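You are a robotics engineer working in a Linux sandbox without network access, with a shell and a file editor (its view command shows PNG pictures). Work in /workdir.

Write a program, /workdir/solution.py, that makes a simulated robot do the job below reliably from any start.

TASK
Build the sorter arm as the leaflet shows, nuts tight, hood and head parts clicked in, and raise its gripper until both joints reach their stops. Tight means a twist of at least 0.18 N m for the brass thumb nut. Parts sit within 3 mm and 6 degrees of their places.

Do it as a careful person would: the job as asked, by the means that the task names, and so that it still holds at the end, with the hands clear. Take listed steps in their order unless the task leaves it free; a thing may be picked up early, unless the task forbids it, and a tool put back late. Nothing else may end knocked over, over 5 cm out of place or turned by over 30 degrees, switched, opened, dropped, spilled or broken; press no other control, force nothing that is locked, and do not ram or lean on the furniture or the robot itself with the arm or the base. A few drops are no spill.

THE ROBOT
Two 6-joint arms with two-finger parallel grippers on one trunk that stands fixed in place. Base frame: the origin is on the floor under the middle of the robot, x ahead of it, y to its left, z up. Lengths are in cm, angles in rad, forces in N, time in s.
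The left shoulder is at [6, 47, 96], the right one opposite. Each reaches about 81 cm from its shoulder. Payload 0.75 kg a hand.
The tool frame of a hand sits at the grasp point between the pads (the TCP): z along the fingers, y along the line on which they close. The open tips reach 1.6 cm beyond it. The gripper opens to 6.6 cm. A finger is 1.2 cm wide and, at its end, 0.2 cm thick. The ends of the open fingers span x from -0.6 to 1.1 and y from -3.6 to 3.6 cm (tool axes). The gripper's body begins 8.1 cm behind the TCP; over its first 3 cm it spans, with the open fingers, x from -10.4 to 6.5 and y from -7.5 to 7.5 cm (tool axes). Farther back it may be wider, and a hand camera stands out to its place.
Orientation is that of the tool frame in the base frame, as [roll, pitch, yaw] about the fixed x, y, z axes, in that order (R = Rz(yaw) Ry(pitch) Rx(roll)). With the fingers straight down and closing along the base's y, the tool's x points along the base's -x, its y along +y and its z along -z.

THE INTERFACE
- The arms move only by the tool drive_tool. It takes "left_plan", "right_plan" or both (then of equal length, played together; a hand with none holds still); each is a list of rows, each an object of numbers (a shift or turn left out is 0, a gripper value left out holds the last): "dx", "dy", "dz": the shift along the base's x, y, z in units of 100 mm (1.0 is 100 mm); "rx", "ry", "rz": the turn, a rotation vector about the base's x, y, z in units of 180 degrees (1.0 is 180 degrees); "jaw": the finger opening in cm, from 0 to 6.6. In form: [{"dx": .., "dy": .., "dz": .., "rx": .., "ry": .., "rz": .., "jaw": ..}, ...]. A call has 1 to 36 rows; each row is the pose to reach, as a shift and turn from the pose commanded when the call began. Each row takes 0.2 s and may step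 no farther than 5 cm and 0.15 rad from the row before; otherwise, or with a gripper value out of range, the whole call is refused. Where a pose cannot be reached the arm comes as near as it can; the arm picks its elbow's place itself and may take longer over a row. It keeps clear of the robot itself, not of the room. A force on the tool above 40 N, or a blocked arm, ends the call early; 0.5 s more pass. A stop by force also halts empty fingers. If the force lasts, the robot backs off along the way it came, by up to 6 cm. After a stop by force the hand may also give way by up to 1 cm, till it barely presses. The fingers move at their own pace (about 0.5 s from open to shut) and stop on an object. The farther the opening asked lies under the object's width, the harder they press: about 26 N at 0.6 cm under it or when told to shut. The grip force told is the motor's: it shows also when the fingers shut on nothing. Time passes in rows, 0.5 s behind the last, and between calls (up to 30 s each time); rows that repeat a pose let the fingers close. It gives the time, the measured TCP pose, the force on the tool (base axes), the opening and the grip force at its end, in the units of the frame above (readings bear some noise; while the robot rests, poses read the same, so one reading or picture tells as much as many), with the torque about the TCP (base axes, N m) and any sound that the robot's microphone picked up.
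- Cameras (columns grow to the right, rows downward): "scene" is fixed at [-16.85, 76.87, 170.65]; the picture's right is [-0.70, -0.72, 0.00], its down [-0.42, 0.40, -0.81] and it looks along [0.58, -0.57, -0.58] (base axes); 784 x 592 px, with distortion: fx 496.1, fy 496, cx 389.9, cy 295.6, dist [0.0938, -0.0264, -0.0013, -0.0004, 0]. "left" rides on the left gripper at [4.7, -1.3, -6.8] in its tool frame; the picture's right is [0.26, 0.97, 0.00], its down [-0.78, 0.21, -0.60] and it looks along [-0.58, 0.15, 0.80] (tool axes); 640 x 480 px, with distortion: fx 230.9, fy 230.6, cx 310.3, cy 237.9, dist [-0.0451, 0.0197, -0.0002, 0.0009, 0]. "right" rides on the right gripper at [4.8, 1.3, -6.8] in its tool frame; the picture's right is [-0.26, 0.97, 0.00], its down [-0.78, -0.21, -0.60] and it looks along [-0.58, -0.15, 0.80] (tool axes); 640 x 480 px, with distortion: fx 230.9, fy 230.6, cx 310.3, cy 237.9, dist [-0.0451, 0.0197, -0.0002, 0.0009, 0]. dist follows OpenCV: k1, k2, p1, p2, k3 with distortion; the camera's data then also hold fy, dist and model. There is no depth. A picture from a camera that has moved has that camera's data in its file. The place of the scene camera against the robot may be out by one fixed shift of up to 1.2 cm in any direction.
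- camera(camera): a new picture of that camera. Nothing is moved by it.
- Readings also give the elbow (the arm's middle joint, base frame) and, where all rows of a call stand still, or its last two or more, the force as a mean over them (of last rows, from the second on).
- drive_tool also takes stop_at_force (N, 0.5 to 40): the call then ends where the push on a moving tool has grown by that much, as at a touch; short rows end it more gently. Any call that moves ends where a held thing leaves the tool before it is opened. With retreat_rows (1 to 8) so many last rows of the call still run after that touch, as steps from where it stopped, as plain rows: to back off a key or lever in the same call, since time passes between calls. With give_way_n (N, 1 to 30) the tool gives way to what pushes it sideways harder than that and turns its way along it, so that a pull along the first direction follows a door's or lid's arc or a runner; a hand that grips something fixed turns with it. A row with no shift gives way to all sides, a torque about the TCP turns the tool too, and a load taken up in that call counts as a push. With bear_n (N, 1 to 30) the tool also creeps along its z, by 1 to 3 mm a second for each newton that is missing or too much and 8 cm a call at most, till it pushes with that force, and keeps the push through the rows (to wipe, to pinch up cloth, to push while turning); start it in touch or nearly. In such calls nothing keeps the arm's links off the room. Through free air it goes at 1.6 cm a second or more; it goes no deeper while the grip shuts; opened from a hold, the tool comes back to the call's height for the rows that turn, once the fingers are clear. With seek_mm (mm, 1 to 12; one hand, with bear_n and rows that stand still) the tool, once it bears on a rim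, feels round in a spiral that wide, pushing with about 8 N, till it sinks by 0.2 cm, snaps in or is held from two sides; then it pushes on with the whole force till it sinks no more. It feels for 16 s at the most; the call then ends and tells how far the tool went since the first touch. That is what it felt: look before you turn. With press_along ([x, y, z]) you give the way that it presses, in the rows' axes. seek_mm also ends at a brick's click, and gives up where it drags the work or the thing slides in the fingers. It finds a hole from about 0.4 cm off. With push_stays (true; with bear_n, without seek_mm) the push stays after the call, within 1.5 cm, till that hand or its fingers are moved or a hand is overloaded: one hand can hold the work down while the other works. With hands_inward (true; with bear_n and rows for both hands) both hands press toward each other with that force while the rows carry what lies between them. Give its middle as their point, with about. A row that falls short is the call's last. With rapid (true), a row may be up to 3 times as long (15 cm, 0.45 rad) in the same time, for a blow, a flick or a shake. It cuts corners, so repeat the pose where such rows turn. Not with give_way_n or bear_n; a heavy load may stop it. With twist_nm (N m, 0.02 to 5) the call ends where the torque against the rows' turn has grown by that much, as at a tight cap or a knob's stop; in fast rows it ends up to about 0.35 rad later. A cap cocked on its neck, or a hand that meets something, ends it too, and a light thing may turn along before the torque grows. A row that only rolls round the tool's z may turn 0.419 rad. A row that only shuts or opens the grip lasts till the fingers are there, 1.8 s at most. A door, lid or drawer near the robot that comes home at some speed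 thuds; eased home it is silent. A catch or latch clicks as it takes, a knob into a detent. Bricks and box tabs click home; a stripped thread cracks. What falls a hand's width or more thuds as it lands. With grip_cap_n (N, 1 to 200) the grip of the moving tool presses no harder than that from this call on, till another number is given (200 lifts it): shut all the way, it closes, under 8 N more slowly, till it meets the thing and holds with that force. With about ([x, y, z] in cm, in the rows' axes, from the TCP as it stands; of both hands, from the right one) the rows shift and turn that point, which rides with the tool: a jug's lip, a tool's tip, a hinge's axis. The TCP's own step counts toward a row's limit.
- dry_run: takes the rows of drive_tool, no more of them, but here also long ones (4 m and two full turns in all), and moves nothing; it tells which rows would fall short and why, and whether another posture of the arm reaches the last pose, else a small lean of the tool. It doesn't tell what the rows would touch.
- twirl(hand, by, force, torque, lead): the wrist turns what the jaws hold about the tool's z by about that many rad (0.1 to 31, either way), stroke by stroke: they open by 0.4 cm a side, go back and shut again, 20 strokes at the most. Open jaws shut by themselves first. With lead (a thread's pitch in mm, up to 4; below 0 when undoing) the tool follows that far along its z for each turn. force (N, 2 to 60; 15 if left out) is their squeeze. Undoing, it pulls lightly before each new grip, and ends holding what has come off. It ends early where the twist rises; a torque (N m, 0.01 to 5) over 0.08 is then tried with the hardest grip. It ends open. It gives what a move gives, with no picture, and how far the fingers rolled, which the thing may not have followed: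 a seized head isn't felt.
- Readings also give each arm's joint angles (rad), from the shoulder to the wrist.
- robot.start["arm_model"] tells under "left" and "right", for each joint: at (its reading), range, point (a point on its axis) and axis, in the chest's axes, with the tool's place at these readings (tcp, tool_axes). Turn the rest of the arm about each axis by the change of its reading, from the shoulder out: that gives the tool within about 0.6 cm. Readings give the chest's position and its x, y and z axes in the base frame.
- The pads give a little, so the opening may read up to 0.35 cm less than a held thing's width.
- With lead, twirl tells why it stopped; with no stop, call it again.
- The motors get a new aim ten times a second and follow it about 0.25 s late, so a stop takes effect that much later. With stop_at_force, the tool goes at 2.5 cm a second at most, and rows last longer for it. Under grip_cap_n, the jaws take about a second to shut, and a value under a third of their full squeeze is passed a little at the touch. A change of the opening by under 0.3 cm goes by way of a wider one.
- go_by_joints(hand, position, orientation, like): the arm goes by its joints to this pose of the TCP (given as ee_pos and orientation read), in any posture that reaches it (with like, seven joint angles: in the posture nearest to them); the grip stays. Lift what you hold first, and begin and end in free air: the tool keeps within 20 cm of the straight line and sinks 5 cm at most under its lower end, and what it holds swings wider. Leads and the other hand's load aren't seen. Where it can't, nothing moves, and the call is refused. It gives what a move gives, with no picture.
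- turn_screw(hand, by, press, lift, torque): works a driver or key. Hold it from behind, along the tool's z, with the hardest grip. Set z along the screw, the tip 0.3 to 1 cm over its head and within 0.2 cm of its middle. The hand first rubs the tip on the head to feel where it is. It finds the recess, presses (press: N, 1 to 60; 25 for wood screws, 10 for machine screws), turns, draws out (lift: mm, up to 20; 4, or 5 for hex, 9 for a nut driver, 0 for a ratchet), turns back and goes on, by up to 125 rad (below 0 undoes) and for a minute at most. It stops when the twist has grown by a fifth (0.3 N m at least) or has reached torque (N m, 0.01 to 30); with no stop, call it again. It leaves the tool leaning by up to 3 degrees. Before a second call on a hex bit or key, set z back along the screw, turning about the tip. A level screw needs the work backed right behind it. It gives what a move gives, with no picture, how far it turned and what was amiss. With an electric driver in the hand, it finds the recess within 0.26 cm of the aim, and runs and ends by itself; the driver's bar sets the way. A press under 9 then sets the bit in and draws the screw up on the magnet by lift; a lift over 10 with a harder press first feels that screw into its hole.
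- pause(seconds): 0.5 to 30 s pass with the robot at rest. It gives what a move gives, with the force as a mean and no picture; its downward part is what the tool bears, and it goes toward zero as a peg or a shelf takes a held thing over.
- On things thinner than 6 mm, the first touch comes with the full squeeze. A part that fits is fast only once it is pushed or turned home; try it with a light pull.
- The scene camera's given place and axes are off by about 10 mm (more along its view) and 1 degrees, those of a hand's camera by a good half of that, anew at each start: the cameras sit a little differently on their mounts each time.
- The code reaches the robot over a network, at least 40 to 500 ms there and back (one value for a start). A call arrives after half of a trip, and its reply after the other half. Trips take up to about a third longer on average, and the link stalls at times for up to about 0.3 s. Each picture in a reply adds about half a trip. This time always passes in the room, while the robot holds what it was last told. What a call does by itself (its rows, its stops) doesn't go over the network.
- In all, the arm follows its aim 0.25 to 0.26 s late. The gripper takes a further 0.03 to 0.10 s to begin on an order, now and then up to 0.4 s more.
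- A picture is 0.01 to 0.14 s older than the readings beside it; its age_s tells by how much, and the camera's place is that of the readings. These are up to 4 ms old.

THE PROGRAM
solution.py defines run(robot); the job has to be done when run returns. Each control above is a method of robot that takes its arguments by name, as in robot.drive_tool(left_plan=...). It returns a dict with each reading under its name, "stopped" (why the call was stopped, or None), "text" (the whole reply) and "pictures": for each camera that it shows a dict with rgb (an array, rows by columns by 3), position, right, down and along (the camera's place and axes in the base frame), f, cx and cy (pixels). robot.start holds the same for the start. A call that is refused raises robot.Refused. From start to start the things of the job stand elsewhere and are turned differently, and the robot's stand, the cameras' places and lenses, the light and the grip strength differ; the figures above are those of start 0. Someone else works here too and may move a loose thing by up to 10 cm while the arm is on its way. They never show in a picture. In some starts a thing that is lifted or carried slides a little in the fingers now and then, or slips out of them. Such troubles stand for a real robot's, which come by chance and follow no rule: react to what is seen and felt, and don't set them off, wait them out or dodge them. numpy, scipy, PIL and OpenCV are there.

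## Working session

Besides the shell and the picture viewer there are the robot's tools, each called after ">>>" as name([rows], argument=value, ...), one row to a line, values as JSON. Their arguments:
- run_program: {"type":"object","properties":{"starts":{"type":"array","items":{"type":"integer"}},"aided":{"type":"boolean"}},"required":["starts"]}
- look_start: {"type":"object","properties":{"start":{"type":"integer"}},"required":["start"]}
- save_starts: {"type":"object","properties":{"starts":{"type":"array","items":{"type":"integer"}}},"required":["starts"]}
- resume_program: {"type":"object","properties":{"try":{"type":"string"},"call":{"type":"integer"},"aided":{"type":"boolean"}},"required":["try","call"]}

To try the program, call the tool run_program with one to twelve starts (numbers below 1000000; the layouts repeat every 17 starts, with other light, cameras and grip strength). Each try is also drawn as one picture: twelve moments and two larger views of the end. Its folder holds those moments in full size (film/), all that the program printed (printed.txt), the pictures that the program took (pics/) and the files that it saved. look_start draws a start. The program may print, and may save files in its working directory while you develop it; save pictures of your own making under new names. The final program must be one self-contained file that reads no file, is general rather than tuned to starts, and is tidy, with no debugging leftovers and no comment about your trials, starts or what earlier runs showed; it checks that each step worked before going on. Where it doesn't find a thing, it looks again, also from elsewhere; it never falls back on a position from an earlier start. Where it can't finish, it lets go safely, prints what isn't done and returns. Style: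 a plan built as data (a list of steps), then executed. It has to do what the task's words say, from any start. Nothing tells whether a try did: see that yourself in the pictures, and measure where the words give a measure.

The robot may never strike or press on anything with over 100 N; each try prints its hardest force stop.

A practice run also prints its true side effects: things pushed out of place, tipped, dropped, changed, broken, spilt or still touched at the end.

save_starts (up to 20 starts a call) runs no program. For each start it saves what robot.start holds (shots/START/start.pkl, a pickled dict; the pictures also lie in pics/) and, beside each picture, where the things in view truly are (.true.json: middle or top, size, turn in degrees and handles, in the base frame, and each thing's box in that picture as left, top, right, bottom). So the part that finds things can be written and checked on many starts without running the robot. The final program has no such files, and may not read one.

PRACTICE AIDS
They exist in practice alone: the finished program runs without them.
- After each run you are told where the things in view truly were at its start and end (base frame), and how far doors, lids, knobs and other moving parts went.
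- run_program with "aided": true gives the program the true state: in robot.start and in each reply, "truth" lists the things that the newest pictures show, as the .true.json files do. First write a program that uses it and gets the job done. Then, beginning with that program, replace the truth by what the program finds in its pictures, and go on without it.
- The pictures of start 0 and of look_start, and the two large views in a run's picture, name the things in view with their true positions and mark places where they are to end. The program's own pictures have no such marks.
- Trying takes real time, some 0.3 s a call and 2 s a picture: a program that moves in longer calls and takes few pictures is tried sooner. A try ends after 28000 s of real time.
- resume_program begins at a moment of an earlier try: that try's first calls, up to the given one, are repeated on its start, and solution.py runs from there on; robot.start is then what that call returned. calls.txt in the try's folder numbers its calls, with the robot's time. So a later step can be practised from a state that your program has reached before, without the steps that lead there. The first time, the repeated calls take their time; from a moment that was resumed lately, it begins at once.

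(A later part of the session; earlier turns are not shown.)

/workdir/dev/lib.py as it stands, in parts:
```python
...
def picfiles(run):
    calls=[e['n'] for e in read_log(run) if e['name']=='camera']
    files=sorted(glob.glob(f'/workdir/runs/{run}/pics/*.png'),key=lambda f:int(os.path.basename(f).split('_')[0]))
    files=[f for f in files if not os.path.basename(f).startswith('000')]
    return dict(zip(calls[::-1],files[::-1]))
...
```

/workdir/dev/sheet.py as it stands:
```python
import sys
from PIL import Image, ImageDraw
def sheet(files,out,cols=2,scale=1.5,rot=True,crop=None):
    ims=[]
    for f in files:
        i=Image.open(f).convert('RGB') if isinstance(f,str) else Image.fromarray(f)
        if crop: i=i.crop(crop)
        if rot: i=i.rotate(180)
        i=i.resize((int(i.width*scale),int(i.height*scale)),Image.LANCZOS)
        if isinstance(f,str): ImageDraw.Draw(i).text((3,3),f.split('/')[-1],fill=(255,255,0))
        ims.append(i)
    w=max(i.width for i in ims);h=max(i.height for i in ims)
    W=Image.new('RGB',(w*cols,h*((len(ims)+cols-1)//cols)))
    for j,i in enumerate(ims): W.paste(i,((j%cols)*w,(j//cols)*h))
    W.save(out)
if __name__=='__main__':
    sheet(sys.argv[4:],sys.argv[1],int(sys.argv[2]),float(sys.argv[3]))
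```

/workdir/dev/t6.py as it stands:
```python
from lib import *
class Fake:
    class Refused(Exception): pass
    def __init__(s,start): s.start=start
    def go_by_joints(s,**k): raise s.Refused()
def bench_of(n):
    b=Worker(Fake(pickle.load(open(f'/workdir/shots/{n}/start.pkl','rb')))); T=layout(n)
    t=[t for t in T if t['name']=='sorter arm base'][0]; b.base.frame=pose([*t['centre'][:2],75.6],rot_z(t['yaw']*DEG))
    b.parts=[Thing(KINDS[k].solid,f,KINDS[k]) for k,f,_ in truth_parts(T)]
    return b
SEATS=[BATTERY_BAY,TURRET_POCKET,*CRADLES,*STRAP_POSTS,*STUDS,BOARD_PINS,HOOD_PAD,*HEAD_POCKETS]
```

```bash
cd /workdir && cat dev/log.py dev/aid.py dev/full.py dev/show.py dev/lib.py
```

```text
import pickle as _pk, time as _time, os as _os
class Logged:
    """dev wrapper: records every call"""
    def __init__(s,robot):
        s._r=robot; s.start=robot.start; s.Refused=robot.Refused; s.n=0; s.tag=''; s.truth=[]; s.seen=[]
        s.f=open('log.pkl','wb'); s._put('start',{},robot.start,0)
    def _put(s,name,kw,r,dt):
        d={k:v for k,v in r.items() if k!='pictures'}
        if r.get('truth'):
            s.truth=r['truth']
            for t in r['truth']:
                s.seen=[u for u in s.seen if not (u['name']==t['name'] and (t['name']=='sorter arm base' or norm(np.subtract(u['centre'],t['centre']))<1))][-150:]+[t]
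        if r.get('pictures'):
            d['pictures']={c:{k:v for k,v in p.items() if k!='rgb'} for c,p in r['pictures'].items()}
        _pk.dump(dict(n=s.n,name=name,kw=kw,r=d,dt=dt,tag=s.tag),s.f); s.f.flush()
        if name!='camera' and name!='start':
            extra=r.get('stopped') or ''
            for key in r:
                if not key.startswith(('left','right','chest','stop')) and key not in ('stopped','text','t','truth','pictures'): extra+=f' {key}={r[key]}'
            for line in r.get('text','').split('\n'):
                if line and not line.startswith(('left','right','chest','t:','stopped')) and line.split(':')[0] not in r: extra+=' // '+line
                if 'out of reach' in line: extra+=' // '+line
            if extra: note('   !',extra)
    def __getattr__(s,name):
        fn=getattr(s._r,name)
        def call(**kw):
            t=_time.time(); s.n+=1
            r=fn(**kw); s._put(name,kw,r,_time.time()-t); s.reply=r; return r
        return call


_S = {'robot': None, 'bench': None, 'keep': None, 'step': 0}
_NAMES={'large servo':'large servo','servo strap':'strap','turret servo':'turret servo','servo board':'servo board','battery pack':'battery','brass thumb nut':'thumb nut','board hood':'hood','wrist servo':'wrist servo','wrist camera':'wrist camera','claw gripper':'claw'}
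_CENTRE={'large servo':(0,.35,1.25),'strap':(0,0,.3),'thumb nut':(0,0,.7),'turret servo':(0,0,3),'wrist servo':(0,0,1.6),'servo board':(0,0,.8),'battery':(0,0,1),'hood':(0,0,1.5),'wrist camera':(.3,0,2.2),'claw':(2.3,0,1.1)}
def _fmt(a):
    if isinstance(a, np.ndarray):
        if a.shape == (6,): return '[' + ' '.join(f'{v*10:.1f}' for v in a[:3]) + '|' + ' '.join(f'{v/DEG:.1f}' for v in a[3:]) + ']'
        return '[' + ' '.join(f'{v:.2f}' for v in a.ravel()) + ']'
    if isinstance(a, (float, np.floating)): return f'{a:.2f}'
    return str(a)
def note(*a):
    r = _S['robot']
    with open('notes.txt', 'a') as f: f.write(f'{r.n if r else 0} ' + ' '.join(_fmt(x) for x in a) + '\n')
def keep(tag, view, fit):
    r = _S['robot']
    if r is None or not hasattr(fit, 'agree') or len(fit.agree) != len(fit.outline.points): return
    with open('fits.pkl', 'ab') as f:
        _pk.dump(dict(n=r.n, tag=tag, side=view.arm.side, frame=fit.frame, merit=fit.merit, score=fit.score, points=apply(fit.frame, fit.outline.points).astype('f4'), agree=fit.agree.astype('f4'), telling=fit.outline.telling.astype('i1')), f)
def describe(g):
    x = g.tool[:3, 0]; return f'{math.degrees(math.atan2(x[1], x[0])):.0f}/{math.degrees(math.asin(x[2])):.0f}'
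def _truth(name, near):
    r = _S['robot']
    T = [t for t in r.truth if _NAMES.get(t['name']) == name]
    return min(T, key=lambda t: norm(np.array(t['centre']) - near)) if T else None
def check_truth(b, p):
    c = apply(p.frame, _CENTRE[p.kind.name]); T = [t for t in _S['robot'].seen if _NAMES.get(t['name']) == p.kind.name]
    if not T: return 0
    t = min(T, key=lambda t: norm(np.array(t['centre']) - c)); per = 360 / p.kind.folds
    return norm(np.array(t['centre']) - c) + abs((math.degrees(yaw_of(p.frame)) - t['yaw'] + per / 2) % per - per / 2) / 20
def true_error(b, p, target):
    r = _S['robot']; B = [t for t in r.seen if t['name'] == 'sorter arm base']
    t = _truth(p.kind.name, apply(p.frame, _CENTRE[p.kind.name]))
    if not B or t is None: return ''
    base = pose([*B[-1]['centre'][:2], 75.6], rot_z(B[-1]['yaw'] * DEG))
    e = apply(inv(base), t['centre']) - apply(target, _CENTRE[p.kind.name]); per = 360 / p.kind.folds
    return 'T[' + ' '.join(f'{v*10:.1f}' for v in e) + f"|t{t.get('tilt', 0):.0f} {(t['yaw'] - math.degrees(yaw_of(base @ target)) + per / 2) % per - per / 2:.1f}]"
_SEATS = [TURRET_POCKET, BATTERY_BAY, *CRADLES, *STRAP_POSTS, *STUDS, BOARD_PINS, HOOD_PAD, *HEAD_POCKETS]
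_ARM = 'errors gripped in_hand mount aim sense order command bias reading angles gap force twist reply clicks'.split()
def mark(tag):
    b, r = _S['bench'], _S['robot']
    if b is None: return
    d = dict(step=_S['step'], tag=tag, arms=[{**{k: getattr(a, k) for k in _ARM}, 'reply': {k: v for k, v in a.reply.items() if k not in ('pictures', 'truth')}, 'held': b.parts.index(a.held) if a.held else None, 'grasp': (grasps_of(a.held.kind).index(a.grasp) if a.grasp in grasps_of(a.held.kind) else vars(a.grasp)) if a.held else None} for a in b.arms],
             state=b.calibration.state, cov=b.calibration.covariance, tints=b.tints, base=b.base.frame, seen=r.seen[-40:] if tag == 'look' else r.seen, truth=r.truth, origin=b.origin, lost_at=b.lost_at, shares=b.shares, known=b.base_known, mistakes=[],
             parts=[{**{k: v for k, v in vars(p).items() if k not in ('solid', 'kind')}, 'kind': p.kind.name, 'seat': _SEATS.index(p.seat) if p.seat else None} for p in b.parts])
    _os.makedirs('ck', exist_ok=True); _pk.dump(d, open(f'ck/{r.n}.pkl' if tag != 'look' else f'ck/{r.n}.look', 'wb'))
    if tag != 'look': note('MARK', _S['step'], tag)
def restore(cls, robot, d):
    start = robot.start
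    robot.start = {**start, 'pictures': {s: dict(right=(1, 0, 0), down=(0, 1, 0), along=(0, 0, 1), position=(0, 0, 0)) for s in ('left', 'right')}}
    for s in ('left', 'right'):
        for k, v in (('ee_pos', (30, 0, 100)), ('orientation', (3.1, 0, 3.1)), ('joint angles', [0] * 7), ('finger_gap', 0), ('gripper_force', 0), ('wrist_force', (0, 0, 0)), ('torque', (0, 0, 0))): robot.start.setdefault(f'{s}_{k}', v)
    relax, Arm.relax = Arm.relax, lambda s: None
    b = cls(robot); Arm.relax = relax
    b.parts = []
    for p in d['parts']:
        t = Thing(KINDS[p['kind']].solid, p['frame'], KINDS[p['kind']]); vars(t).update({k: v for k, v in p.items() if k != 'kind'}); t.seat = None if p.get('seat') is None else _SEATS[p['seat']]; b.parts.append(t)
    for a, s in zip(b.arms, d['arms']):
        a.bias = np.zeros(6); a.clicks = 0; a.gripped = s['in_hand']; vars(a).update(s); a.held = None if s['held'] is None else b.parts[s['held']]; a.grasp = (Grasp(**s['grasp']) if isinstance(s['grasp'], dict) else grasps_of(a.held.kind)[s['grasp']]) if a.held and s.get('grasp') is not None else None
    b.calibration.state, b.calibration.covariance, b.tints, b.base.frame = d['state'], d['cov'], {k: v if isinstance(v, list) else [v] for k, v in d['tints'].items()}, d['base']
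    b.lost_at = d.get('lost_at'); b.shares = d.get('shares', np.zeros(2)); b.base.solid = base_solid(b.shares)
    b.renew_landmarks(); robot.seen = d['seen']; robot.truth = d.get('truth', []); b.origin = d.get('origin'); b.base_known = d.get('known', True); _S['step'] = d['step']
    return b
def begin(cls, robot):
    robot = _S['robot'] = Logged(robot)
    if _RESUME:
        import base64
        d = _pk.loads(base64.b64decode(_RESUME)); b = restore(cls, robot, d); robot.n = _RESUME_AT
    else: b = cls(robot)
    _S['bench'] = b
    return b
def say(b, arm, tag, seat):
    note('  ' + tag, f'q6 {arm.angles[5]:.2f} tw {arm.twist:.3f} gap {arm.gap:.2f}', arm.force, apply(inv(b.base.frame @ seat.frame) @ arm.tool, (0, 0, 1.2)) * 10)
def joints_now():
    r = _S['robot']
    return ' '.join(f"{t['name'][:4]} {t.get('now', t['centre'])}" for t in r.truth if t['name'] in ('forearm', 'upper arm', 'sorter arm base'))
def execute(robot, plan):
    b = begin(Worker, robot)
    while _S['step'] < len(plan):
        step = plan[_S['step']]
        if not carry_out(b, step):
            note('GAVE UP', step.goal); return
        _S['step'] += 1
        mark('step')
    note('FINISHED')


def run(robot):
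    execute(robot, PLAN)
from lib import *
# usage: show.py [size] run:n[:tag] ...   (n negative: from the end)
args=sys.argv[1:]; size=int(args.pop(0)) if args[0].isdigit() else 400; ims=[]; run=None
for a in args:
    p=a.split(':')
    if '_' in p[0]: run=p.pop(0).replace('_','_start'); F=read_fits(run)
    n=int(p[0]); mode=p[1] if len(p)>1 else ''
    if n<0: n=sorted({f['n'] for f in F})[n]
    fs=[f for f in F if f['n']==n]; d=picdata(run,n); pic=Picture(d)
    items=[(f['points'],np.where((f['agree']>0.2)[:,None],(0,255,0),np.where((f['telling']>0)[:,None],(255,0,255),(0,200,255)))) for f in fs[::-1]]
    if mode=='full' or not items: im=overlay(pic,items,crop=(0,0,640,480),size=size,raw=d['rgb'])
    else:
        if 'r' in mode: items=[(items[0][0],items[0][1])]; 
        im=overlay(pic,items,crop='auto',size=size,raw=np.clip(255*(d['rgb']/255.)**0.75,0,255),pad=60 if 'w' in mode else 25)
        if 'r' in mode:
            px=pic.pixels(ideal_of(items[0][0])); pad=60 if 'w' in mode else 25; lo=px.min(0)-pad;hi=px.max(0)+pad;m=(lo+hi)/2;h=(hi-lo).max()/2
            im=overlay(pic,[],crop=(*(m-h),*(m+h)),size=size,raw=np.clip(255*(d['rgb']/255.)**0.75,0,255))
    ims.append(label(im,f"{run[-2:]}:{n} "+' '.join(f"{f['merit']:.2f}" for f in fs)))
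sheet(ims,'/workdir/v/a.png',max(1,min(len(ims),1600//size)),1,False)
import sys,pickle,glob,time,json
sys.path.insert(0,'/workdir/dev')
def _load(*names):
    for n in names:
        f=glob.glob(f'/workdir/src/{n}_*.py')[0]
        exec(compile(open(f).read(),f,'exec'),globals())
import os
_load(*[n for n in os.environ.get('MODS','abcdefghi') if glob.glob(f'/workdir/src/{n}_*.py')])
from rd import read_log, rgb as withrgb
from sheet import sheet
from plot import panel, grid
np.set_printoptions(precision=2,suppress=True,linewidth=200)
def campose(p):
    u,_,vt=np.linalg.svd(np.array([p['right'],p['down'],p['along']],float).T); return pose(p['position'],u@vt)
def toolpose(r,side): return pose(r[side+'_ee_pos'],Rotation.from_euler('xyz',r[side+'_orientation']).as_matrix())
def overlay(pic,items,k=3,crop=None,pad=25,size=None,raw=None,turn=True):
    """items: (points in the camera frame, colours)"""
    im=np.clip(pic.rgb if raw is None else raw,0,255).astype('u1')
    px=[pic.pixels(ideal_of(p)) for p,c in items]
    if crop is None: crop=(0,0,640,480)
    elif isinstance(crop,str):
        a=px[0] if len(px[0]) else np.array([[320,200]]); lo=a.min(0)-pad;hi=a.max(0)+pad
        if size: m=(lo+hi)/2;h=(hi-lo).max()/2;lo=m-h;hi=m+h
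        crop=(*lo,*hi)
    if size: k=size/(crop[2]-crop[0])
    M=np.array([[k,0,-k*crop[0]],[0,k,-k*crop[1]]],float)
    im=cv2.warpAffine(im,M,(int(round((crop[2]-crop[0])*k)),int(round((crop[3]-crop[1])*k))),flags=cv2.INTER_CUBIC)
    for a,(p,c) in zip(px,items):
        c=np.broadcast_to(c,(len(a),3))
        for q,cc in zip(a,c): cv2.circle(im,(int((q[0]-crop[0])*k*16),int((q[1]-crop[1])*k*16)),int(16*(1.0 if k<3 else 1.3)),tuple(int(v) for v in cc),-1,cv2.LINE_AA,4)
    return im[::-1,::-1].copy() if turn else im
def fitdots(f):
    if not hasattr(f,'agree') or len(f.agree)!=len(f.outline.points): return (np.zeros((0,3)),(0,0,0))
    return (apply(f.frame,f.outline.points),np.where((f.agree>0.2)[:,None],(0,255,0),np.where((f.outline.telling>0)[:,None],(255,0,255),(0,200,255))))
def label(im,t):
    for i,s in enumerate(t.split('\n')):
        cv2.putText(im,s,(3,13+14*i),0,0.45,(0,0,0),3);cv2.putText(im,s,(3,13+14*i),0,0.45,(255,255,0),1)
    return im
def bundle(make,par,free,views,iters=6,reaches=None,psig=0.5,verbose=True):
    """views: dicts pic, frame (solid in the camera), others(callable or list), sig; fits the free parameters and all the frames"""
    names=list(free); p0=np.array([par[n] for n in names])
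    for it in range(iters):
        reach=(reaches or [4,4,3,3,2,2,2,2,2,2])[it]
        S=Solid(make(par)); dC=[]
        for n in names:
            q=dict(par);q[n]+=1e-3; dC.append((np.concatenate([np.r_[p[1],p[2]] for p in make(q)])-S.corners)/1e-3)
        dC=np.array(dC); K=len(names); A=np.eye(K)/psig**2; b=(p0-np.array([par[n] for n in names]))/psig**2; back=[]; rs=[]
        for v in views:
            pic=v['pic']; o=Outline(pic,S,v['frame'],v.get('others',()),2.5)
            if len(o.points)<10: back.append(None); continue
            off,q=o.measure(pic,v['frame'],reach)
            if 'mask' in v: q=q*v['mask'](o)
            P=apply(v['frame'],o.points); al=(ideal_of(P)*o.normal).sum(1); rate=np.c_[o.normal,-al]*(pic.focal/P[:,2:])
            c=P.mean(0); Jv=np.c_[rate,np.cross(P-c,rate)]; e=S.edges[o.edge]
            dP=dC[:,e[:,0]]*(1-o.share)[:,None]+dC[:,e[:,1]]*o.share[:,None]
            Jp=np.einsum('knj,nj->nk',dP,rate@v['frame'][:3,:3])
            w=q/(1+(off/(0.4*reach))**2)**2; rs.append(off[q>0.3])
            H=(Jv.T*w)@Jv+np.diag(1/np.array(v.get('sig',[1,1,1,.1,.1,.1]))**2); B=(Jv.T*w)@Jp; g=(Jv.T*w)@off; Hi=np.linalg.inv(H)
            A+=(Jp.T*w)@Jp-B.T@Hi@B; b+=(Jp.T*w)@off-B.T@Hi@g; back.append((Hi,B,g,c))
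        d=np.linalg.solve(A,b)
        for n,x in zip(names,d): par[n]+=x
        for v,k in zip(views,back):
            if k is None: continue
            s=k[0]@(k[2]-k[1]@d); v['frame']=nudged(pose(k[3]),s)@pose(-k[3])@v['frame']
        if verbose: print('it',it,'median |r|',np.median(abs(np.concatenate(rs))).round(3),len(np.concatenate(rs)))
    sd=np.sqrt(np.diag(np.linalg.inv(A)))
    print('  '.join(f'{n}={par[n]:.2f}'+(f'(~{s:.2f})' if s>0.03 else '') for n,s in zip(names,sd)))
    return par
def joints(r,side): return np.array(r[side+'_joint angles'])[[0,1,3,4,5,6]]
def chain(side): return Chain([6,47 if side=='left' else -47,96],-1 if side=='left' else 1)
def truebase(r):
    b=[t for t in r['truth'] if t['name']=='sorter arm base'][0]
    return pose([*b['centre'][:2],75.6],rot_z(b['yaw']*DEG))
def shots_of(L):
    """yields (entry, side, picture data, last readings)"""
    last=None
    for e in L:
        if 'left_finger_gap' in e['r']: last=e['r']
        if e['name']=='camera':
            s=e['kw']['camera']; yield e,s,withrgb(e['r']['pictures'][s]),last
NAMES={'large servo':'large servo','servo strap':'strap','turret servo':'turret servo','servo board':'servo board','battery pack':'battery','brass thumb nut':'thumb nut','board hood':'hood','wrist servo':'wrist servo','wrist camera':'wrist camera','claw gripper':'claw'}
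CENTRE={'large servo':(0,.35,1.25),'strap':(0,0,.3),'thumb nut':(0,0,.7),'turret servo':(0,0,3),'wrist servo':(0,0,1.6),'servo board':(0,0,.8),'battery':(0,0,1),'hood':(0,0,1.5),'wrist camera':(.3,0,2.2),'claw':(2.3,0,1.1)}
def truth_parts(things):
    return [(NAMES[t['name']],pose(t['centre'],rot_z(t['yaw']*DEG))@pose(-np.array(CENTRE[NAMES[t['name']]])),t.get('tilt',0)) for t in things if t['name'] in NAMES]
def layout(n):
    lay=pickle.load(open('/workdir/dev/layouts.pkl','rb'))
    if n%17 in lay: return lay[n%17]
    out=[]
    for c in ('scene','left','right'):
        for t in json.load(open(f'/workdir/shots/{n%17}/pics/000_{c}.true.json'))['things']:
            if not any(u['name']==t['name'] and norm(np.subtract(u['centre'],t['centre']))<0.5 for u in out): out.append(t)
    return out
class Replay:
    def __init__(s,L): s.start=L[0]['r']; s.next=None
    def camera(s,camera): return s.next
def replay_survey(run):
    L=read_log(run); R=Replay(L); b=Bench(R); views=[]; known=False
    for e in L[1:]:
        if e['name']!='camera':
            for a in b.arms: a.take(e['r'])
            continue
        s=e['kw']['camera']; a=b.arms[s=='right']; withrgb(e['r']['pictures'][s]); R.next=e['r']; v=b.look(a)
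        if e['tag']=='first':
            a.mount=inv(fit_mount(v).frame); f=(known and b.sight_base(v)) or b.search_base(v); known=known or bool(f)
        else: f=b.sight_base(v)
        v.fit=f; views.append(v)
    return b,views
exec(open('/workdir/dev/log.py').read()); exec(open('/workdir/dev/aid.py').read())
def note(*a): print(*[_fmt(x) for x in a])
def mark(*a): pass
def keep(*a): pass
class Dummy:
    def __init__(s): s.start={}; s.truth=[]; s.seen=[]; s.n=0
def load(run,n=None):
    if n is None: n=max(int(os.path.basename(f)[:-4]) for f in glob.glob(f'/workdir/runs/{run}/ck/*.pkl'))
    _S['robot']=r=Dummy(); return restore(Worker,r,pickle.load(open(f'/workdir/runs/{run}/ck/{n}.pkl','rb')))
@functools.lru_cache(None)
def picfiles(run):
    calls=[e['n'] for e in read_log(run) if e['name']=='camera']
    files=sorted(glob.glob(f'/workdir/runs/{run}/pics/*.png'),key=lambda f:int(os.path.basename(f).split('_')[0]))
    files=[f for f in files if not os.path.basename(f).startswith('000')]
    return dict(zip(calls[::-1],files[::-1]))
def picdata(run,n):
    f=picfiles(run)[n]
    d=json.load(open(f[:-4]+'.json')); d['rgb']=cv2.imread(f)[...,::-1].copy(); return d
def read_fits(run):
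    out=[]
    with open(f'/workdir/runs/{run}/fits.pkl','rb') as f:
        while True:
            try: out.append(pickle.load(f))
            except (EOFError,pickle.UnpicklingError): return out
def offset(run): return 0
def at_look(run,n):
    _S['robot']=r=Dummy(); b=restore(Worker,r,pickle.load(open(f'/workdir/runs/{run}/ck/{n}.look','rb'))); r.n=n
    side=picfiles(run)[n].split('_')[-1][:-4]; arm=b.arms[side=='right']
    return b,View(arm,picdata(run,n),np.median(b.tints[side],0) if len(b.tints[side]) else None)
```

```bash
cd /workdir/dev && python -c "
from lib import *
print([n for n in sorted(picfiles('032_start23')) if 280<n<330])" && python show.py 400 032_23:285:r 298:full 300:full 302:full 304:full 308:r 308 310:r 310 313:r 316:r 330:r
```

```text
[283, 285, 288, 291, 298, 300, 302, 304, 306, 308, 310, 313, 316, 320, 323, 328]
```

View /workdir/v/a.png

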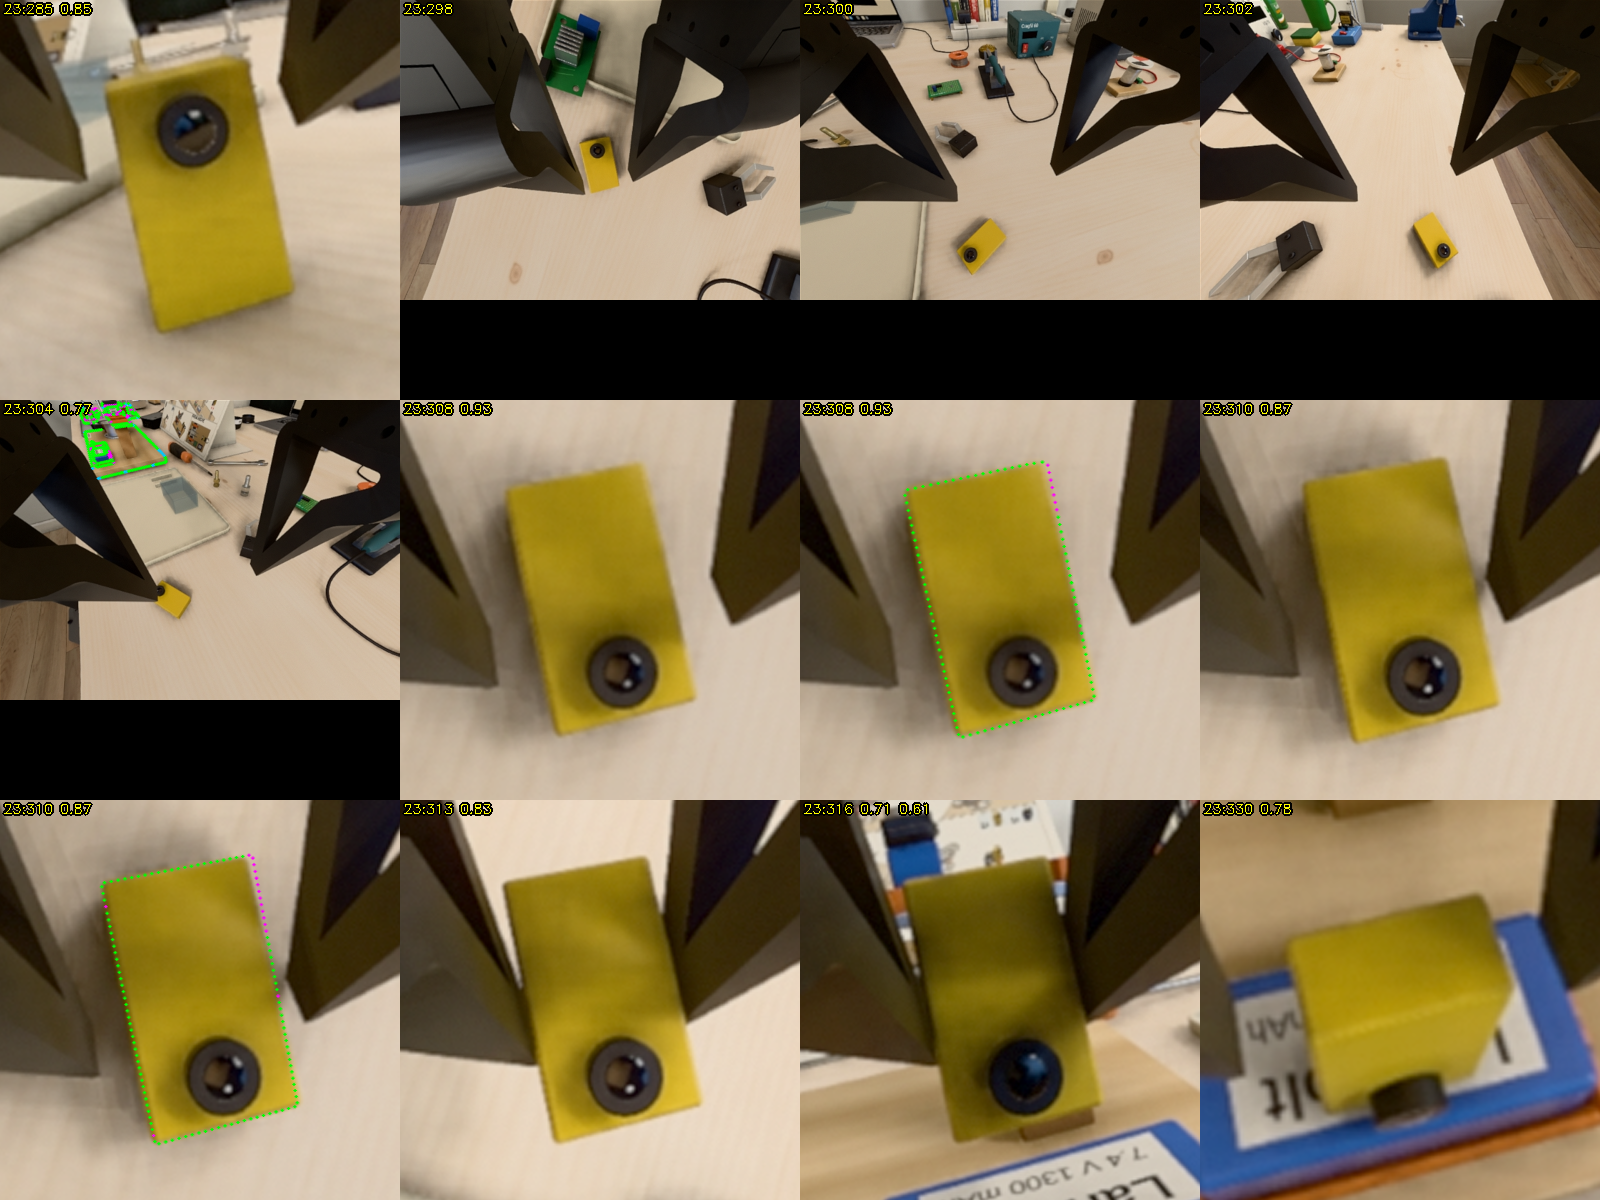

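```bash
cd /workdir && awk '$1>=300' runs/032_start1/notes.txt | cut -c1-220 | head -90; grep -n "battery" runs/032_start4/notes.txt | cut -c1-260
```

```text
301 LAID {'name': 'wrist camera', 'centre': [48.9, -46.1, 75.8], 'size': [1.9, 2.6, 4.4], 'yaw': 90.0, 'tilt': 80, 'foot_top_z': [74.5, 77.1]}
301 MARK 11 step
307  found wrist camera 0.88 Posture(heading=180, tilt=80, pinches=((2.56, (0, 0, 2.2), 0.2),)) [49.74 -46.29 75.56]
307 wrist camera right -180/-80 14.97 relay
311  turn 0.72 0.55 29.27 14.19
315  at 0.69 [1.9 0.9 -4.5|-0.3 -0.1 -0.8]
320  at 0.68 [-1.0 -1.3 -4.1|0.2 -0.2 0.0]
326  at 0.77 [-1.0 2.7 -4.1|-0.2 -0.1 -1.1]
328  turn 0.77 0.54 34.64 15.99
328 TROUBLE wc the fingers do not get round the wrist camera
328 MARK 11 trouble
333 wrist camera right -180/-45 13.63 relay
338  turn 0.98 0.72 55.82 37.97
342  at 0.95 [0.9 2.7 -3.6|-1.5 -3.1 -0.0]
346  at 0.99 [0.1 0.3 0.4|-0.2 -1.5 -0.2]
346  turn 0.99 0.72 66.81 45.53
349  held 0.86 [-0.6 -0.0 -0.4|-0.1 0.0 1.1] -0.08
355 wrist camera right -0/-25 1.60 
360  turn 0.60 0.81 23.39 37.12
362  at 0.61 [0.0 -0.3 0.1|0.4 0.3 0.0]
362  turn 0.61 0.81 26.52 40.56
365  held 0.52 [-0.3 0.1 0.8|-0.0 -0.0 -0.2] -0.08
365 MARK 11 held
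367   see 0.77 0.47 [-0.1 1.7 25.7|-0.0 0.2 -0.1] T[-1.1 2.0 26.0|t180 0.0] F2
369   see 0.78 0.52 [-1.2 1.0 13.9|0.2 0.1 -0.1] T[-2.1 1.0 14.0|t179 0.0] F2
371   touch 0.74 0.52 [-0.8 0.5 5.7|0.0 0.2 -0.2] T[-1.1 1.0 6.0|t179 0.0] F7
375   see 0.72 0.55 [0.0 0.8 13.7|0.3 -0.0 0.0] T[-0.5 1.4 14.0|t179 0.0] F-1
377   touch 0.78 0.52 [0.2 -0.1 4.2|-0.2 -0.1 0.0] T[-1.1 0.0 4.0|t180 0.0] F3
382   see 0.71 0.55 [0.7 -1.3 10.2|-0.3 -0.1 0.1] T[-0.3 -0.8 10.0|t180 1.0] F1
384   touch 0.73 0.58 [1.4 0.4 5.7|-0.1 0.2 0.1] T[-0.1 1.0 6.0|t180 0.0] F4
389   see 0.76 0.46 [-2.2 -0.0 14.3|-0.1 0.3 -0.6] T[-2.7 0.2 15.0|t180 0.0] F0
392   touch 0.75 0.50 [-4.2 0.8 6.4|0.1 0.8 -0.3] T[-5.1 1.0 7.0|t179 0.0] F10
396   see 0.73 0.52 [0.9 0.0 11.4|0.0 -0.2 0.3] T[0.3 0.2 11.0|t179 1.0] F2
399   touch 0.74 0.49 [-0.6 0.3 5.8|-0.1 0.2 -0.2] T[-1.1 1.0 6.0|t179 0.0] F6
404   see 0.72 0.49 [1.3 1.0 11.7|0.3 -0.0 0.2] T[-0.1 1.6 12.0|t179 0.0] F0
407   touch 0.77 0.49 [0.4 -0.1 3.2|-0.1 0.4 -0.4] T[-1.1 0.0 4.0|t180 0.0] F8
408   push 0.40 [-3.40 -4.10 6.90] [0.2 -0.6 3.1|0.4 0.0 -0.4]
409   push 0.80 [-5.80 -6.40 9.60] [0.3 -0.4 3.1|0.5 -0.0 -0.3]
410   push 1.20 [-4.60 -6.00 14.00] [0.4 0.4 2.4|0.8 -0.1 -0.3]
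411   push 1.60 [-4.40 -5.00 16.60] [0.2 1.6 2.0|1.1 -0.4 -0.1]
412   push 2.00 [-2.80 -2.20 16.10] [-0.2 4.3 0.2|1.6 -0.8 0.1]
413   push 2.40 [-5.40 -3.50 17.40] [-0.3 5.1 -0.3|1.7 -0.9 0.0]
414   push 2.80 [-4.90 -4.70 21.30] [0.1 6.0 -0.8|1.9 -0.9 -0.1]
415   push 3.20 [-6.90 -7.50 23.60] [0.3 6.5 -1.0|2.1 -1.0 -0.1]
419  done 0.58 [-0.8 -0.0 2.4|0.6 -4.7 1.8] T[-5.1 0.0 2.0|t166 0.0]
419 MARK 12 step
419 FINISHED
41:120 battery right -0/-3 1.75 
44:133 DROPPED {'name': 'battery pack', 'centre': [36.5, -0.9, 78.6], 'size': [7.0, 3.4, 2.0], 'yaw': -179.0, 'tilt': 20, 'foot_top_z': [77.1, 80.2]} [6.86 -4.92 4.56]
47:142  found battery 0.54 Posture(heading=0.0, tilt=0.0, pinches=()) [36.59 -0.96 77.46]
48:142 battery right -0/-35 5.62 
49:145 TROUBLE battery in its bay the battery lies tilted
51:146 TROUBLE battery in its bay no hand can take the battery
53:147 TROUBLE battery in its bay no hand can take the battery
55:148 TROUBLE battery in its bay no hand can take the battery
57:149 TROUBLE battery in its bay no hand can take the battery
59:150 TROUBLE battery in its bay no hand can take the battery
61:151 TROUBLE battery in its bay no hand can take the battery
63:152 TROUBLE battery in its bay no hand can take the battery
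65:152 GAVE UP battery in its bay
```

```bash
cd /workdir && cp -r src src_bak8 && cat dev/slips.py dev/chk.py dev/t10.py; cd dev; python show.py 500 032_4:138:full 142:full 145:full 2>&1 | tail -3; python -c "
from lib import *
print([n for n in sorted(picfiles('032_start4')) if 130<n<330])"
```

```text
from lib import *
import glob,re,pickle,sys
def load(run):
    out=[]
    with open(f'/workdir/runs/{run}/log.pkl','rb') as f:
        while True:
            try: out.append(pickle.load(f))
            except Exception: break
    return out
N={'large servo':'large servo','strap':'servo strap','turret servo':'turret servo','servo board':'servo board','battery':'battery pack','thumb nut':'brass thumb nut','hood':'board hood','wrist servo':'wrist servo','wrist camera':'wrist camera','claw':'claw gripper'}
for p in sorted(glob.glob('/workdir/runs/0[1-9]*/notes.txt')):
    run=p.split('/')[-2]
    if len(sys.argv)>1 and run<sys.argv[1]: continue
    L=open(p).read().split('\n')
    for i,l in enumerate(L):
        m=re.match(r'(\d+) TROUBLE .* the (.*) slipped',l)
        if m:
            n=int(m[1]); log=load(run); print(run,n,m[2],'GAVE UP' if any('GAVE UP' in x for x in L) else '', [x for x in L if 'GAVE UP' in x])
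            last=None
            for c in log:
                if n-8<c['n']<n+14:
                    for t in c['r'].get('truth') or []:
                        if t['name']==N[m[2]]:
                            s=(t['centre'],t.get('tilt'),t['yaw'])
                            if s!=last and (N[m[2]] not in('brass thumb nut','large servo','servo strap') or True): print('    ',c['n'],s)
                            last=s
from lib import *
_NAMES={'large servo':'large servo','servo strap':'strap','turret servo':'turret servo','servo board':'servo board','battery pack':'battery','brass thumb nut':'thumb nut','board hood':'hood','wrist servo':'wrist servo','wrist camera':'wrist camera','claw gripper':'claw'}
_C={'large servo':(0,.35,1.25),'strap':(0,0,.3),'thumb nut':(0,0,.7),'turret servo':(0,0,3),'wrist servo':(0,0,1.6),'servo board':(0,0,.8),'battery':(0,0,1),'hood':(0,0,1.5),'wrist camera':(.3,0,2.2),'claw':(2.3,0,1.1)}
S=[TURRET_POCKET,BATTERY_BAY,*CRADLES,*STRAP_POSTS,*STUDS,BOARD_PINS,HOOD_PAD,*HEAD_POCKETS]
for pat in sys.argv[1:]:
  for p in sorted(glob.glob('/workdir/runs/'+pat+'*')):
    run=os.path.basename(p)
    try: L=read_log(run)
    except Exception: continue
    last={}; base=None; sh=[0,0]; b0=None
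    for e in L:
        T=e['r'].get('truth') or []
        for t in T:
            if t['name']=='sorter arm base': base=pose([*t['centre'][:2],75.6],rot_z(t['yaw']*DEG)); b0=base if b0 is None else b0
            if t['name']=='upper arm': sh[0]=t['now']/30
            if t['name']=='forearm': sh[1]=t['now']/25
        for k,s in enumerate(S):
            if base is None or (s in HEAD_POCKETS and max(sh)>0.05): continue
            for t in T:
                if _NAMES.get(t['name'])==s.kind:
                    d=apply(inv(base),t['centre'])-apply(s.frame,_C[s.kind]); per=360/KINDS[s.kind].folds
                    if norm(d)<3.5: last[k]=(d,(t['yaw']-math.degrees(yaw_of(base@s.frame))+per/2)%per-per/2,t.get('tilt',0),e['n'])
    out=[]
    for k,s in enumerate(S):
        if k not in last: out.append(s.kind+' MISSING')
        else:
            d,y,t,n=last[k]
            if norm(d)>0.27 or abs(y)>5.1 or t>4: out.append(f'{s.kind} {d} yaw {y:.0f} t{t} @{n}')
    N=open(p+'/notes.txt').read()
    print(run,len(L),'FIN' if 'FINISHED' in N else 'no','troubles',N.count('TROUBLE'),'snaps',N.count('snap')-N.count('pop'),'joints',np.round(sh,2),'base moved %.1f'%norm((base-b0)[:2,3]) if base is not None else '','|',' ; '.join(out))
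from t6 import *
ORDER=[TURRET_POCKET,BATTERY_BAY]+SEATS[2:]
rng=np.random.default_rng(int(sys.argv[1]))
for n in map(int,sys.argv[1:]):
    b=bench_of(n); t0=time.time(); print(n)
    for seat in ORDER:
        k=KINDS[seat.kind]; P=b.loose(k)
        if not P: continue
        p=P[0]; home=p.frame
        for posture in k.postures[1:]:
            s=f'  {k.name} {posture.heading}/{posture.tilt}:'
            for yaw in rng.uniform(0,6.3,1):
                p.frame=pose(np.r_[home[:2,3],75.4+k.height_of(k.core,posture)],rot_z(yaw)@posture.axes)@pose(-k.core)
                for i in range(5):
                    t=time.time(); l=plan_leg(b,p,seat)
                    if l.arm is None: s+=f' NONE({clearance(p.solid,p.frame,[q for q in b.parts if q is not p]):.1f})'; break
                    s+=f' {l.arm.side[0]}{l.grasp.lean}={l.cost:.1f}'+(f'[{time.time()-t:.0f}s]' if time.time()-t>8 else '')
                    if l.rest is None: break
                    p.frame=l.rest; r=inv(b.base.frame)@l.rest; s+=f'>({r[0,3]:.0f},{r[1,3]:.0f})'
            print(s,flush=True)
        p.frame=b.base.frame@seat.frame; p.seat=seat
    f=picfiles(run)[n]
      ~~~~~~~~~~~~~^^^
KeyError: 138
[133, 135, 137, 139, 142, 145, 146, 147, 148, 149, 150, 151, 152]
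```

```bash
cd /workdir/dev; python show.py 530 032_4:137:full 142:full 145:full 2>&1 | tail -3; timeout 250 python slips.py 02 | cut -c1-150 | head -120
```

```text
022_start100 33 turret servo GAVE UP ['417 GAVE UP turret servo in its pocket']
     26 ([35.4, -20.6, 78.4], 0, -146.0)
     33 ([38.0, -25.8, 78.1], 75, -163.0)
022_start107 1378 wrist servo GAVE UP ['1706 GAVE UP wrist servo in its place']
     1371 ([53.0, -9.5, 89.9], 13, -95.0)
     1372 ([53.0, -9.4, 89.9], 13, -95.0)
     1373 ([53.0, -9.5, 90.0], 14, -95.0)
     1377 ([50.7, -12.1, 89.5], 17, -99.0)
024_start108 344 thumb nut  []
     337 ([36.4, 24.8, 88.4], 3, -32.0)
     337 ([48.1, 25.1, 86.1], 0, -117.0)
     338 ([36.6, 24.7, 87.6], 3, -32.0)
     338 ([48.1, 25.1, 86.1], 0, -117.0)
     339 ([36.5, 24.8, 87.5], 3, -32.0)
     339 ([48.1, 25.1, 86.1], 0, -117.0)
     340 ([36.5, 24.8, 87.5], 3, -32.0)
     340 ([48.1, 25.1, 86.1], 0, -117.0)
     341 ([36.5, 25.0, 86.7], 0, -27.0)
     341 ([48.1, 25.1, 86.1], 0, -117.0)
     342 ([36.5, 25.0, 86.7], 0, -27.0)
     342 ([48.1, 25.1, 86.1], 0, -117.0)
     343 ([36.5, 25.0, 86.7], 0, -24.0)
     343 ([48.1, 25.1, 86.1], 0, -117.0)
     344 ([36.5, 25.0, 86.7], 0, -24.0)
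     344 ([48.1, 25.1, 86.1], 0, -117.0)
     345 ([36.5, 25.0, 86.7], 0, -24.0)
     345 ([48.1, 25.1, 86.1], 0, -117.0)
     346 ([36.5, 25.0, 86.7], 0, -28.0)
     346 ([48.1, 25.1, 86.1], 0, -117.0)
     347 ([36.5, 25.0, 86.7], 0, -28.0)
     349 ([48.1, 25.1, 86.1], 0, -117.0)
     350 ([36.5, 25.0, 86.7], 0, -28.0)
     350 ([48.1, 25.1, 86.1], 0, -117.0)
     351 ([36.5, 25.0, 86.7], 0, -28.0)
     351 ([48.1, 25.1, 86.1], 0, -117.0)
     352 ([36.5, 25.0, 86.7], 0, -28.0)
     352 ([48.1, 25.1, 86.1], 0, -117.0)
     353 ([36.5, 25.0, 86.7], 0, -28.0)
     353 ([48.1, 25.1, 86.1], 0, -117.0)
     354 ([36.5, 25.0, 86.7], 0, -153.0)
     354 ([48.1, 25.1, 86.1], 0, -117.0)
     355 ([36.5, 25.0, 86.7], 0, 81.0)
     355 ([48.1, 25.1, 86.1], 0, -117.0)
     356 ([36.5, 25.0, 86.7], 0, 81.0)
     356 ([48.1, 25.1, 86.1], 0, -117.0)
     357 ([36.5, 25.0, 86.7], 0, 81.0)
     357 ([48.1, 25.1, 86.1], 0, -117.0)
024_start114 33 turret servo  []
     26 ([41.8, -25.1, 78.0], 0, 88.0)
     33 ([39.5, -23.4, 77.6], 60, 93.0)
024_start116 57 turret servo GAVE UP ['389 GAVE UP turret servo in its pocket']
     50 ([35.5, -0.6, 80.1], 0, 180.0)
     57 ([15.4, 4.6, 47.5], 160, -46.0)
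     58 ([12.9, 4.6, 31.9], 147, -103.0)
     59 ([-16.3, 23.1, 2.7], 75, 74.0)
     60 ([-16.2, 23.1, 2.7], 75, 74.0)
024_start151 111 battery GAVE UP ['173 GAVE UP battery in its bay']
     104 ([28.1, -47.7, 76.0], 0, -33.0)
     109 ([28.2, -47.7, 76.0], 0, -33.0)
     110 ([28.3, -47.7, 76.0], 0, -35.0)
     121 ([29.9, -52.8, 76.0], 0, -43.0)
031_start206 149 large servo  []
     142 ([49.1, 5.3, 83.5], 0, 91.0)
     142 ([40.9, 25.5, 76.6], 0, 90.0)
     143 ([49.1, 5.3, 83.5], 0, 91.0)
     143 ([40.9, 25.5, 76.6], 0, 90.0)
     144 ([49.1, 5.3, 83.5], 0, 91.0)
     144 ([40.9, 25.5, 76.6], 0, 90.0)
     145 ([49.1, 5.3, 83.5], 0, 91.0)
     145 ([40.9, 25.5, 76.6], 0, 90.0)
     146 ([49.1, 5.3, 83.5], 0, 91.0)
     146 ([40.9, 25.5, 76.6], 0, 90.0)
     147 ([49.1, 5.3, 83.5], 0, 91.0)
     147 ([40.9, 25.5, 76.6], 0, 90.0)
     148 ([49.1, 5.3, 83.5], 0, 91.0)
     148 ([41.1, 25.6, 76.6], 0, 90.0)
     149 ([49.1, 5.3, 83.5], 0, 91.0)
     149 ([41.1, 25.6, 76.6], 0, 90.0)
     150 ([49.1, 5.3, 83.5], 0, 91.0)
     150 ([41.1, 25.6, 76.6], 0, 90.0)
     151 ([49.1, 5.3, 83.5], 0, 91.0)
     151 ([41.1, 25.6, 76.6], 0, 90.0)
     152 ([49.1, 5.3, 83.5], 0, 91.0)
     152 ([41.1, 25.6, 76.6], 0, 90.0)
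     153 ([49.1, 5.3, 83.5], 0, 91.0)
     153 ([41.1, 25.6, 76.6], 0, 90.0)
     154 ([49.1, 5.3, 83.5], 0, 91.0)
     154 ([41.1, 25.6, 76.6], 0, 90.0)
     155 ([49.1, 5.3, 83.5], 0, 91.0)
     155 ([41.1, 25.6, 76.6], 0, 90.0)
     156 ([49.1, 5.3, 83.5], 0, 91.0)
     156 ([41.1, 25.6, 76.6], 0, 90.0)
     157 ([49.1, 5.3, 83.5], 0, 91.0)
     157 ([41.1, 25.6, 76.6], 0, 90.0)
     158 ([49.1, 5.3, 83.5], 0, 91.0)
     158 ([41.1, 25.6, 76.6], 0, 90.0)
     159 ([49.1, 5.3, 83.5], 0, 91.0)
     159 ([41.1, 25.6, 76.6], 0, 90.0)
     160 ([49.1, 5.3, 83.5], 0, 91.0)
     160 ([41.1, 25.6, 76.6], 0, 90.0)
     161 ([49.1, 5.3, 83.5], 0, 91.0)
     161 ([41.1, 25.6, 76.6], 0, 90.0)
     162 ([49.1, 5.3, 83.5], 0, 91.0)
     162 ([41.1, 25.6, 76.6], 0, 90.0)
031_start217 86 battery  []
     79 ([34.2, -23.6, 76.4], 0, -89.0)
     85 ([34.1, -23.5, 76.4], 0, -89.0)
     86 ([34.5, -24.2, 76.4], 0, -88.0)
031_start218 624 hood  []
     617 ([47.3, -25.5, 76.9], 0, -90.0)
     622 ([47.4, -25.5, 76.9], 0, -90.0)
     623 ([47.4, -27.3, 76.9], 0, -91.0)
031_start219 433 thumb nut GAVE UP ['569 GAVE UP thumb nut 2 on its stud']
     426 ([33.7, 53.7, 75.9], 20, -100.0)
     426 ([27.0, -7.9, 86.1], 0, 76.0)
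     427 ([33.7, 53.7, 75.9], 20, -100.0)
     427 ([27.0, -7.9, 86.1], 0, 76.0)
     428 ([33.7, 53.7, 75.9], 20, -100.0)
     428 ([27.0, -7.9, 86.1], 0, 76.0)
     429 ([33.7, 53.7, 75.9], 20, -100.0)
```

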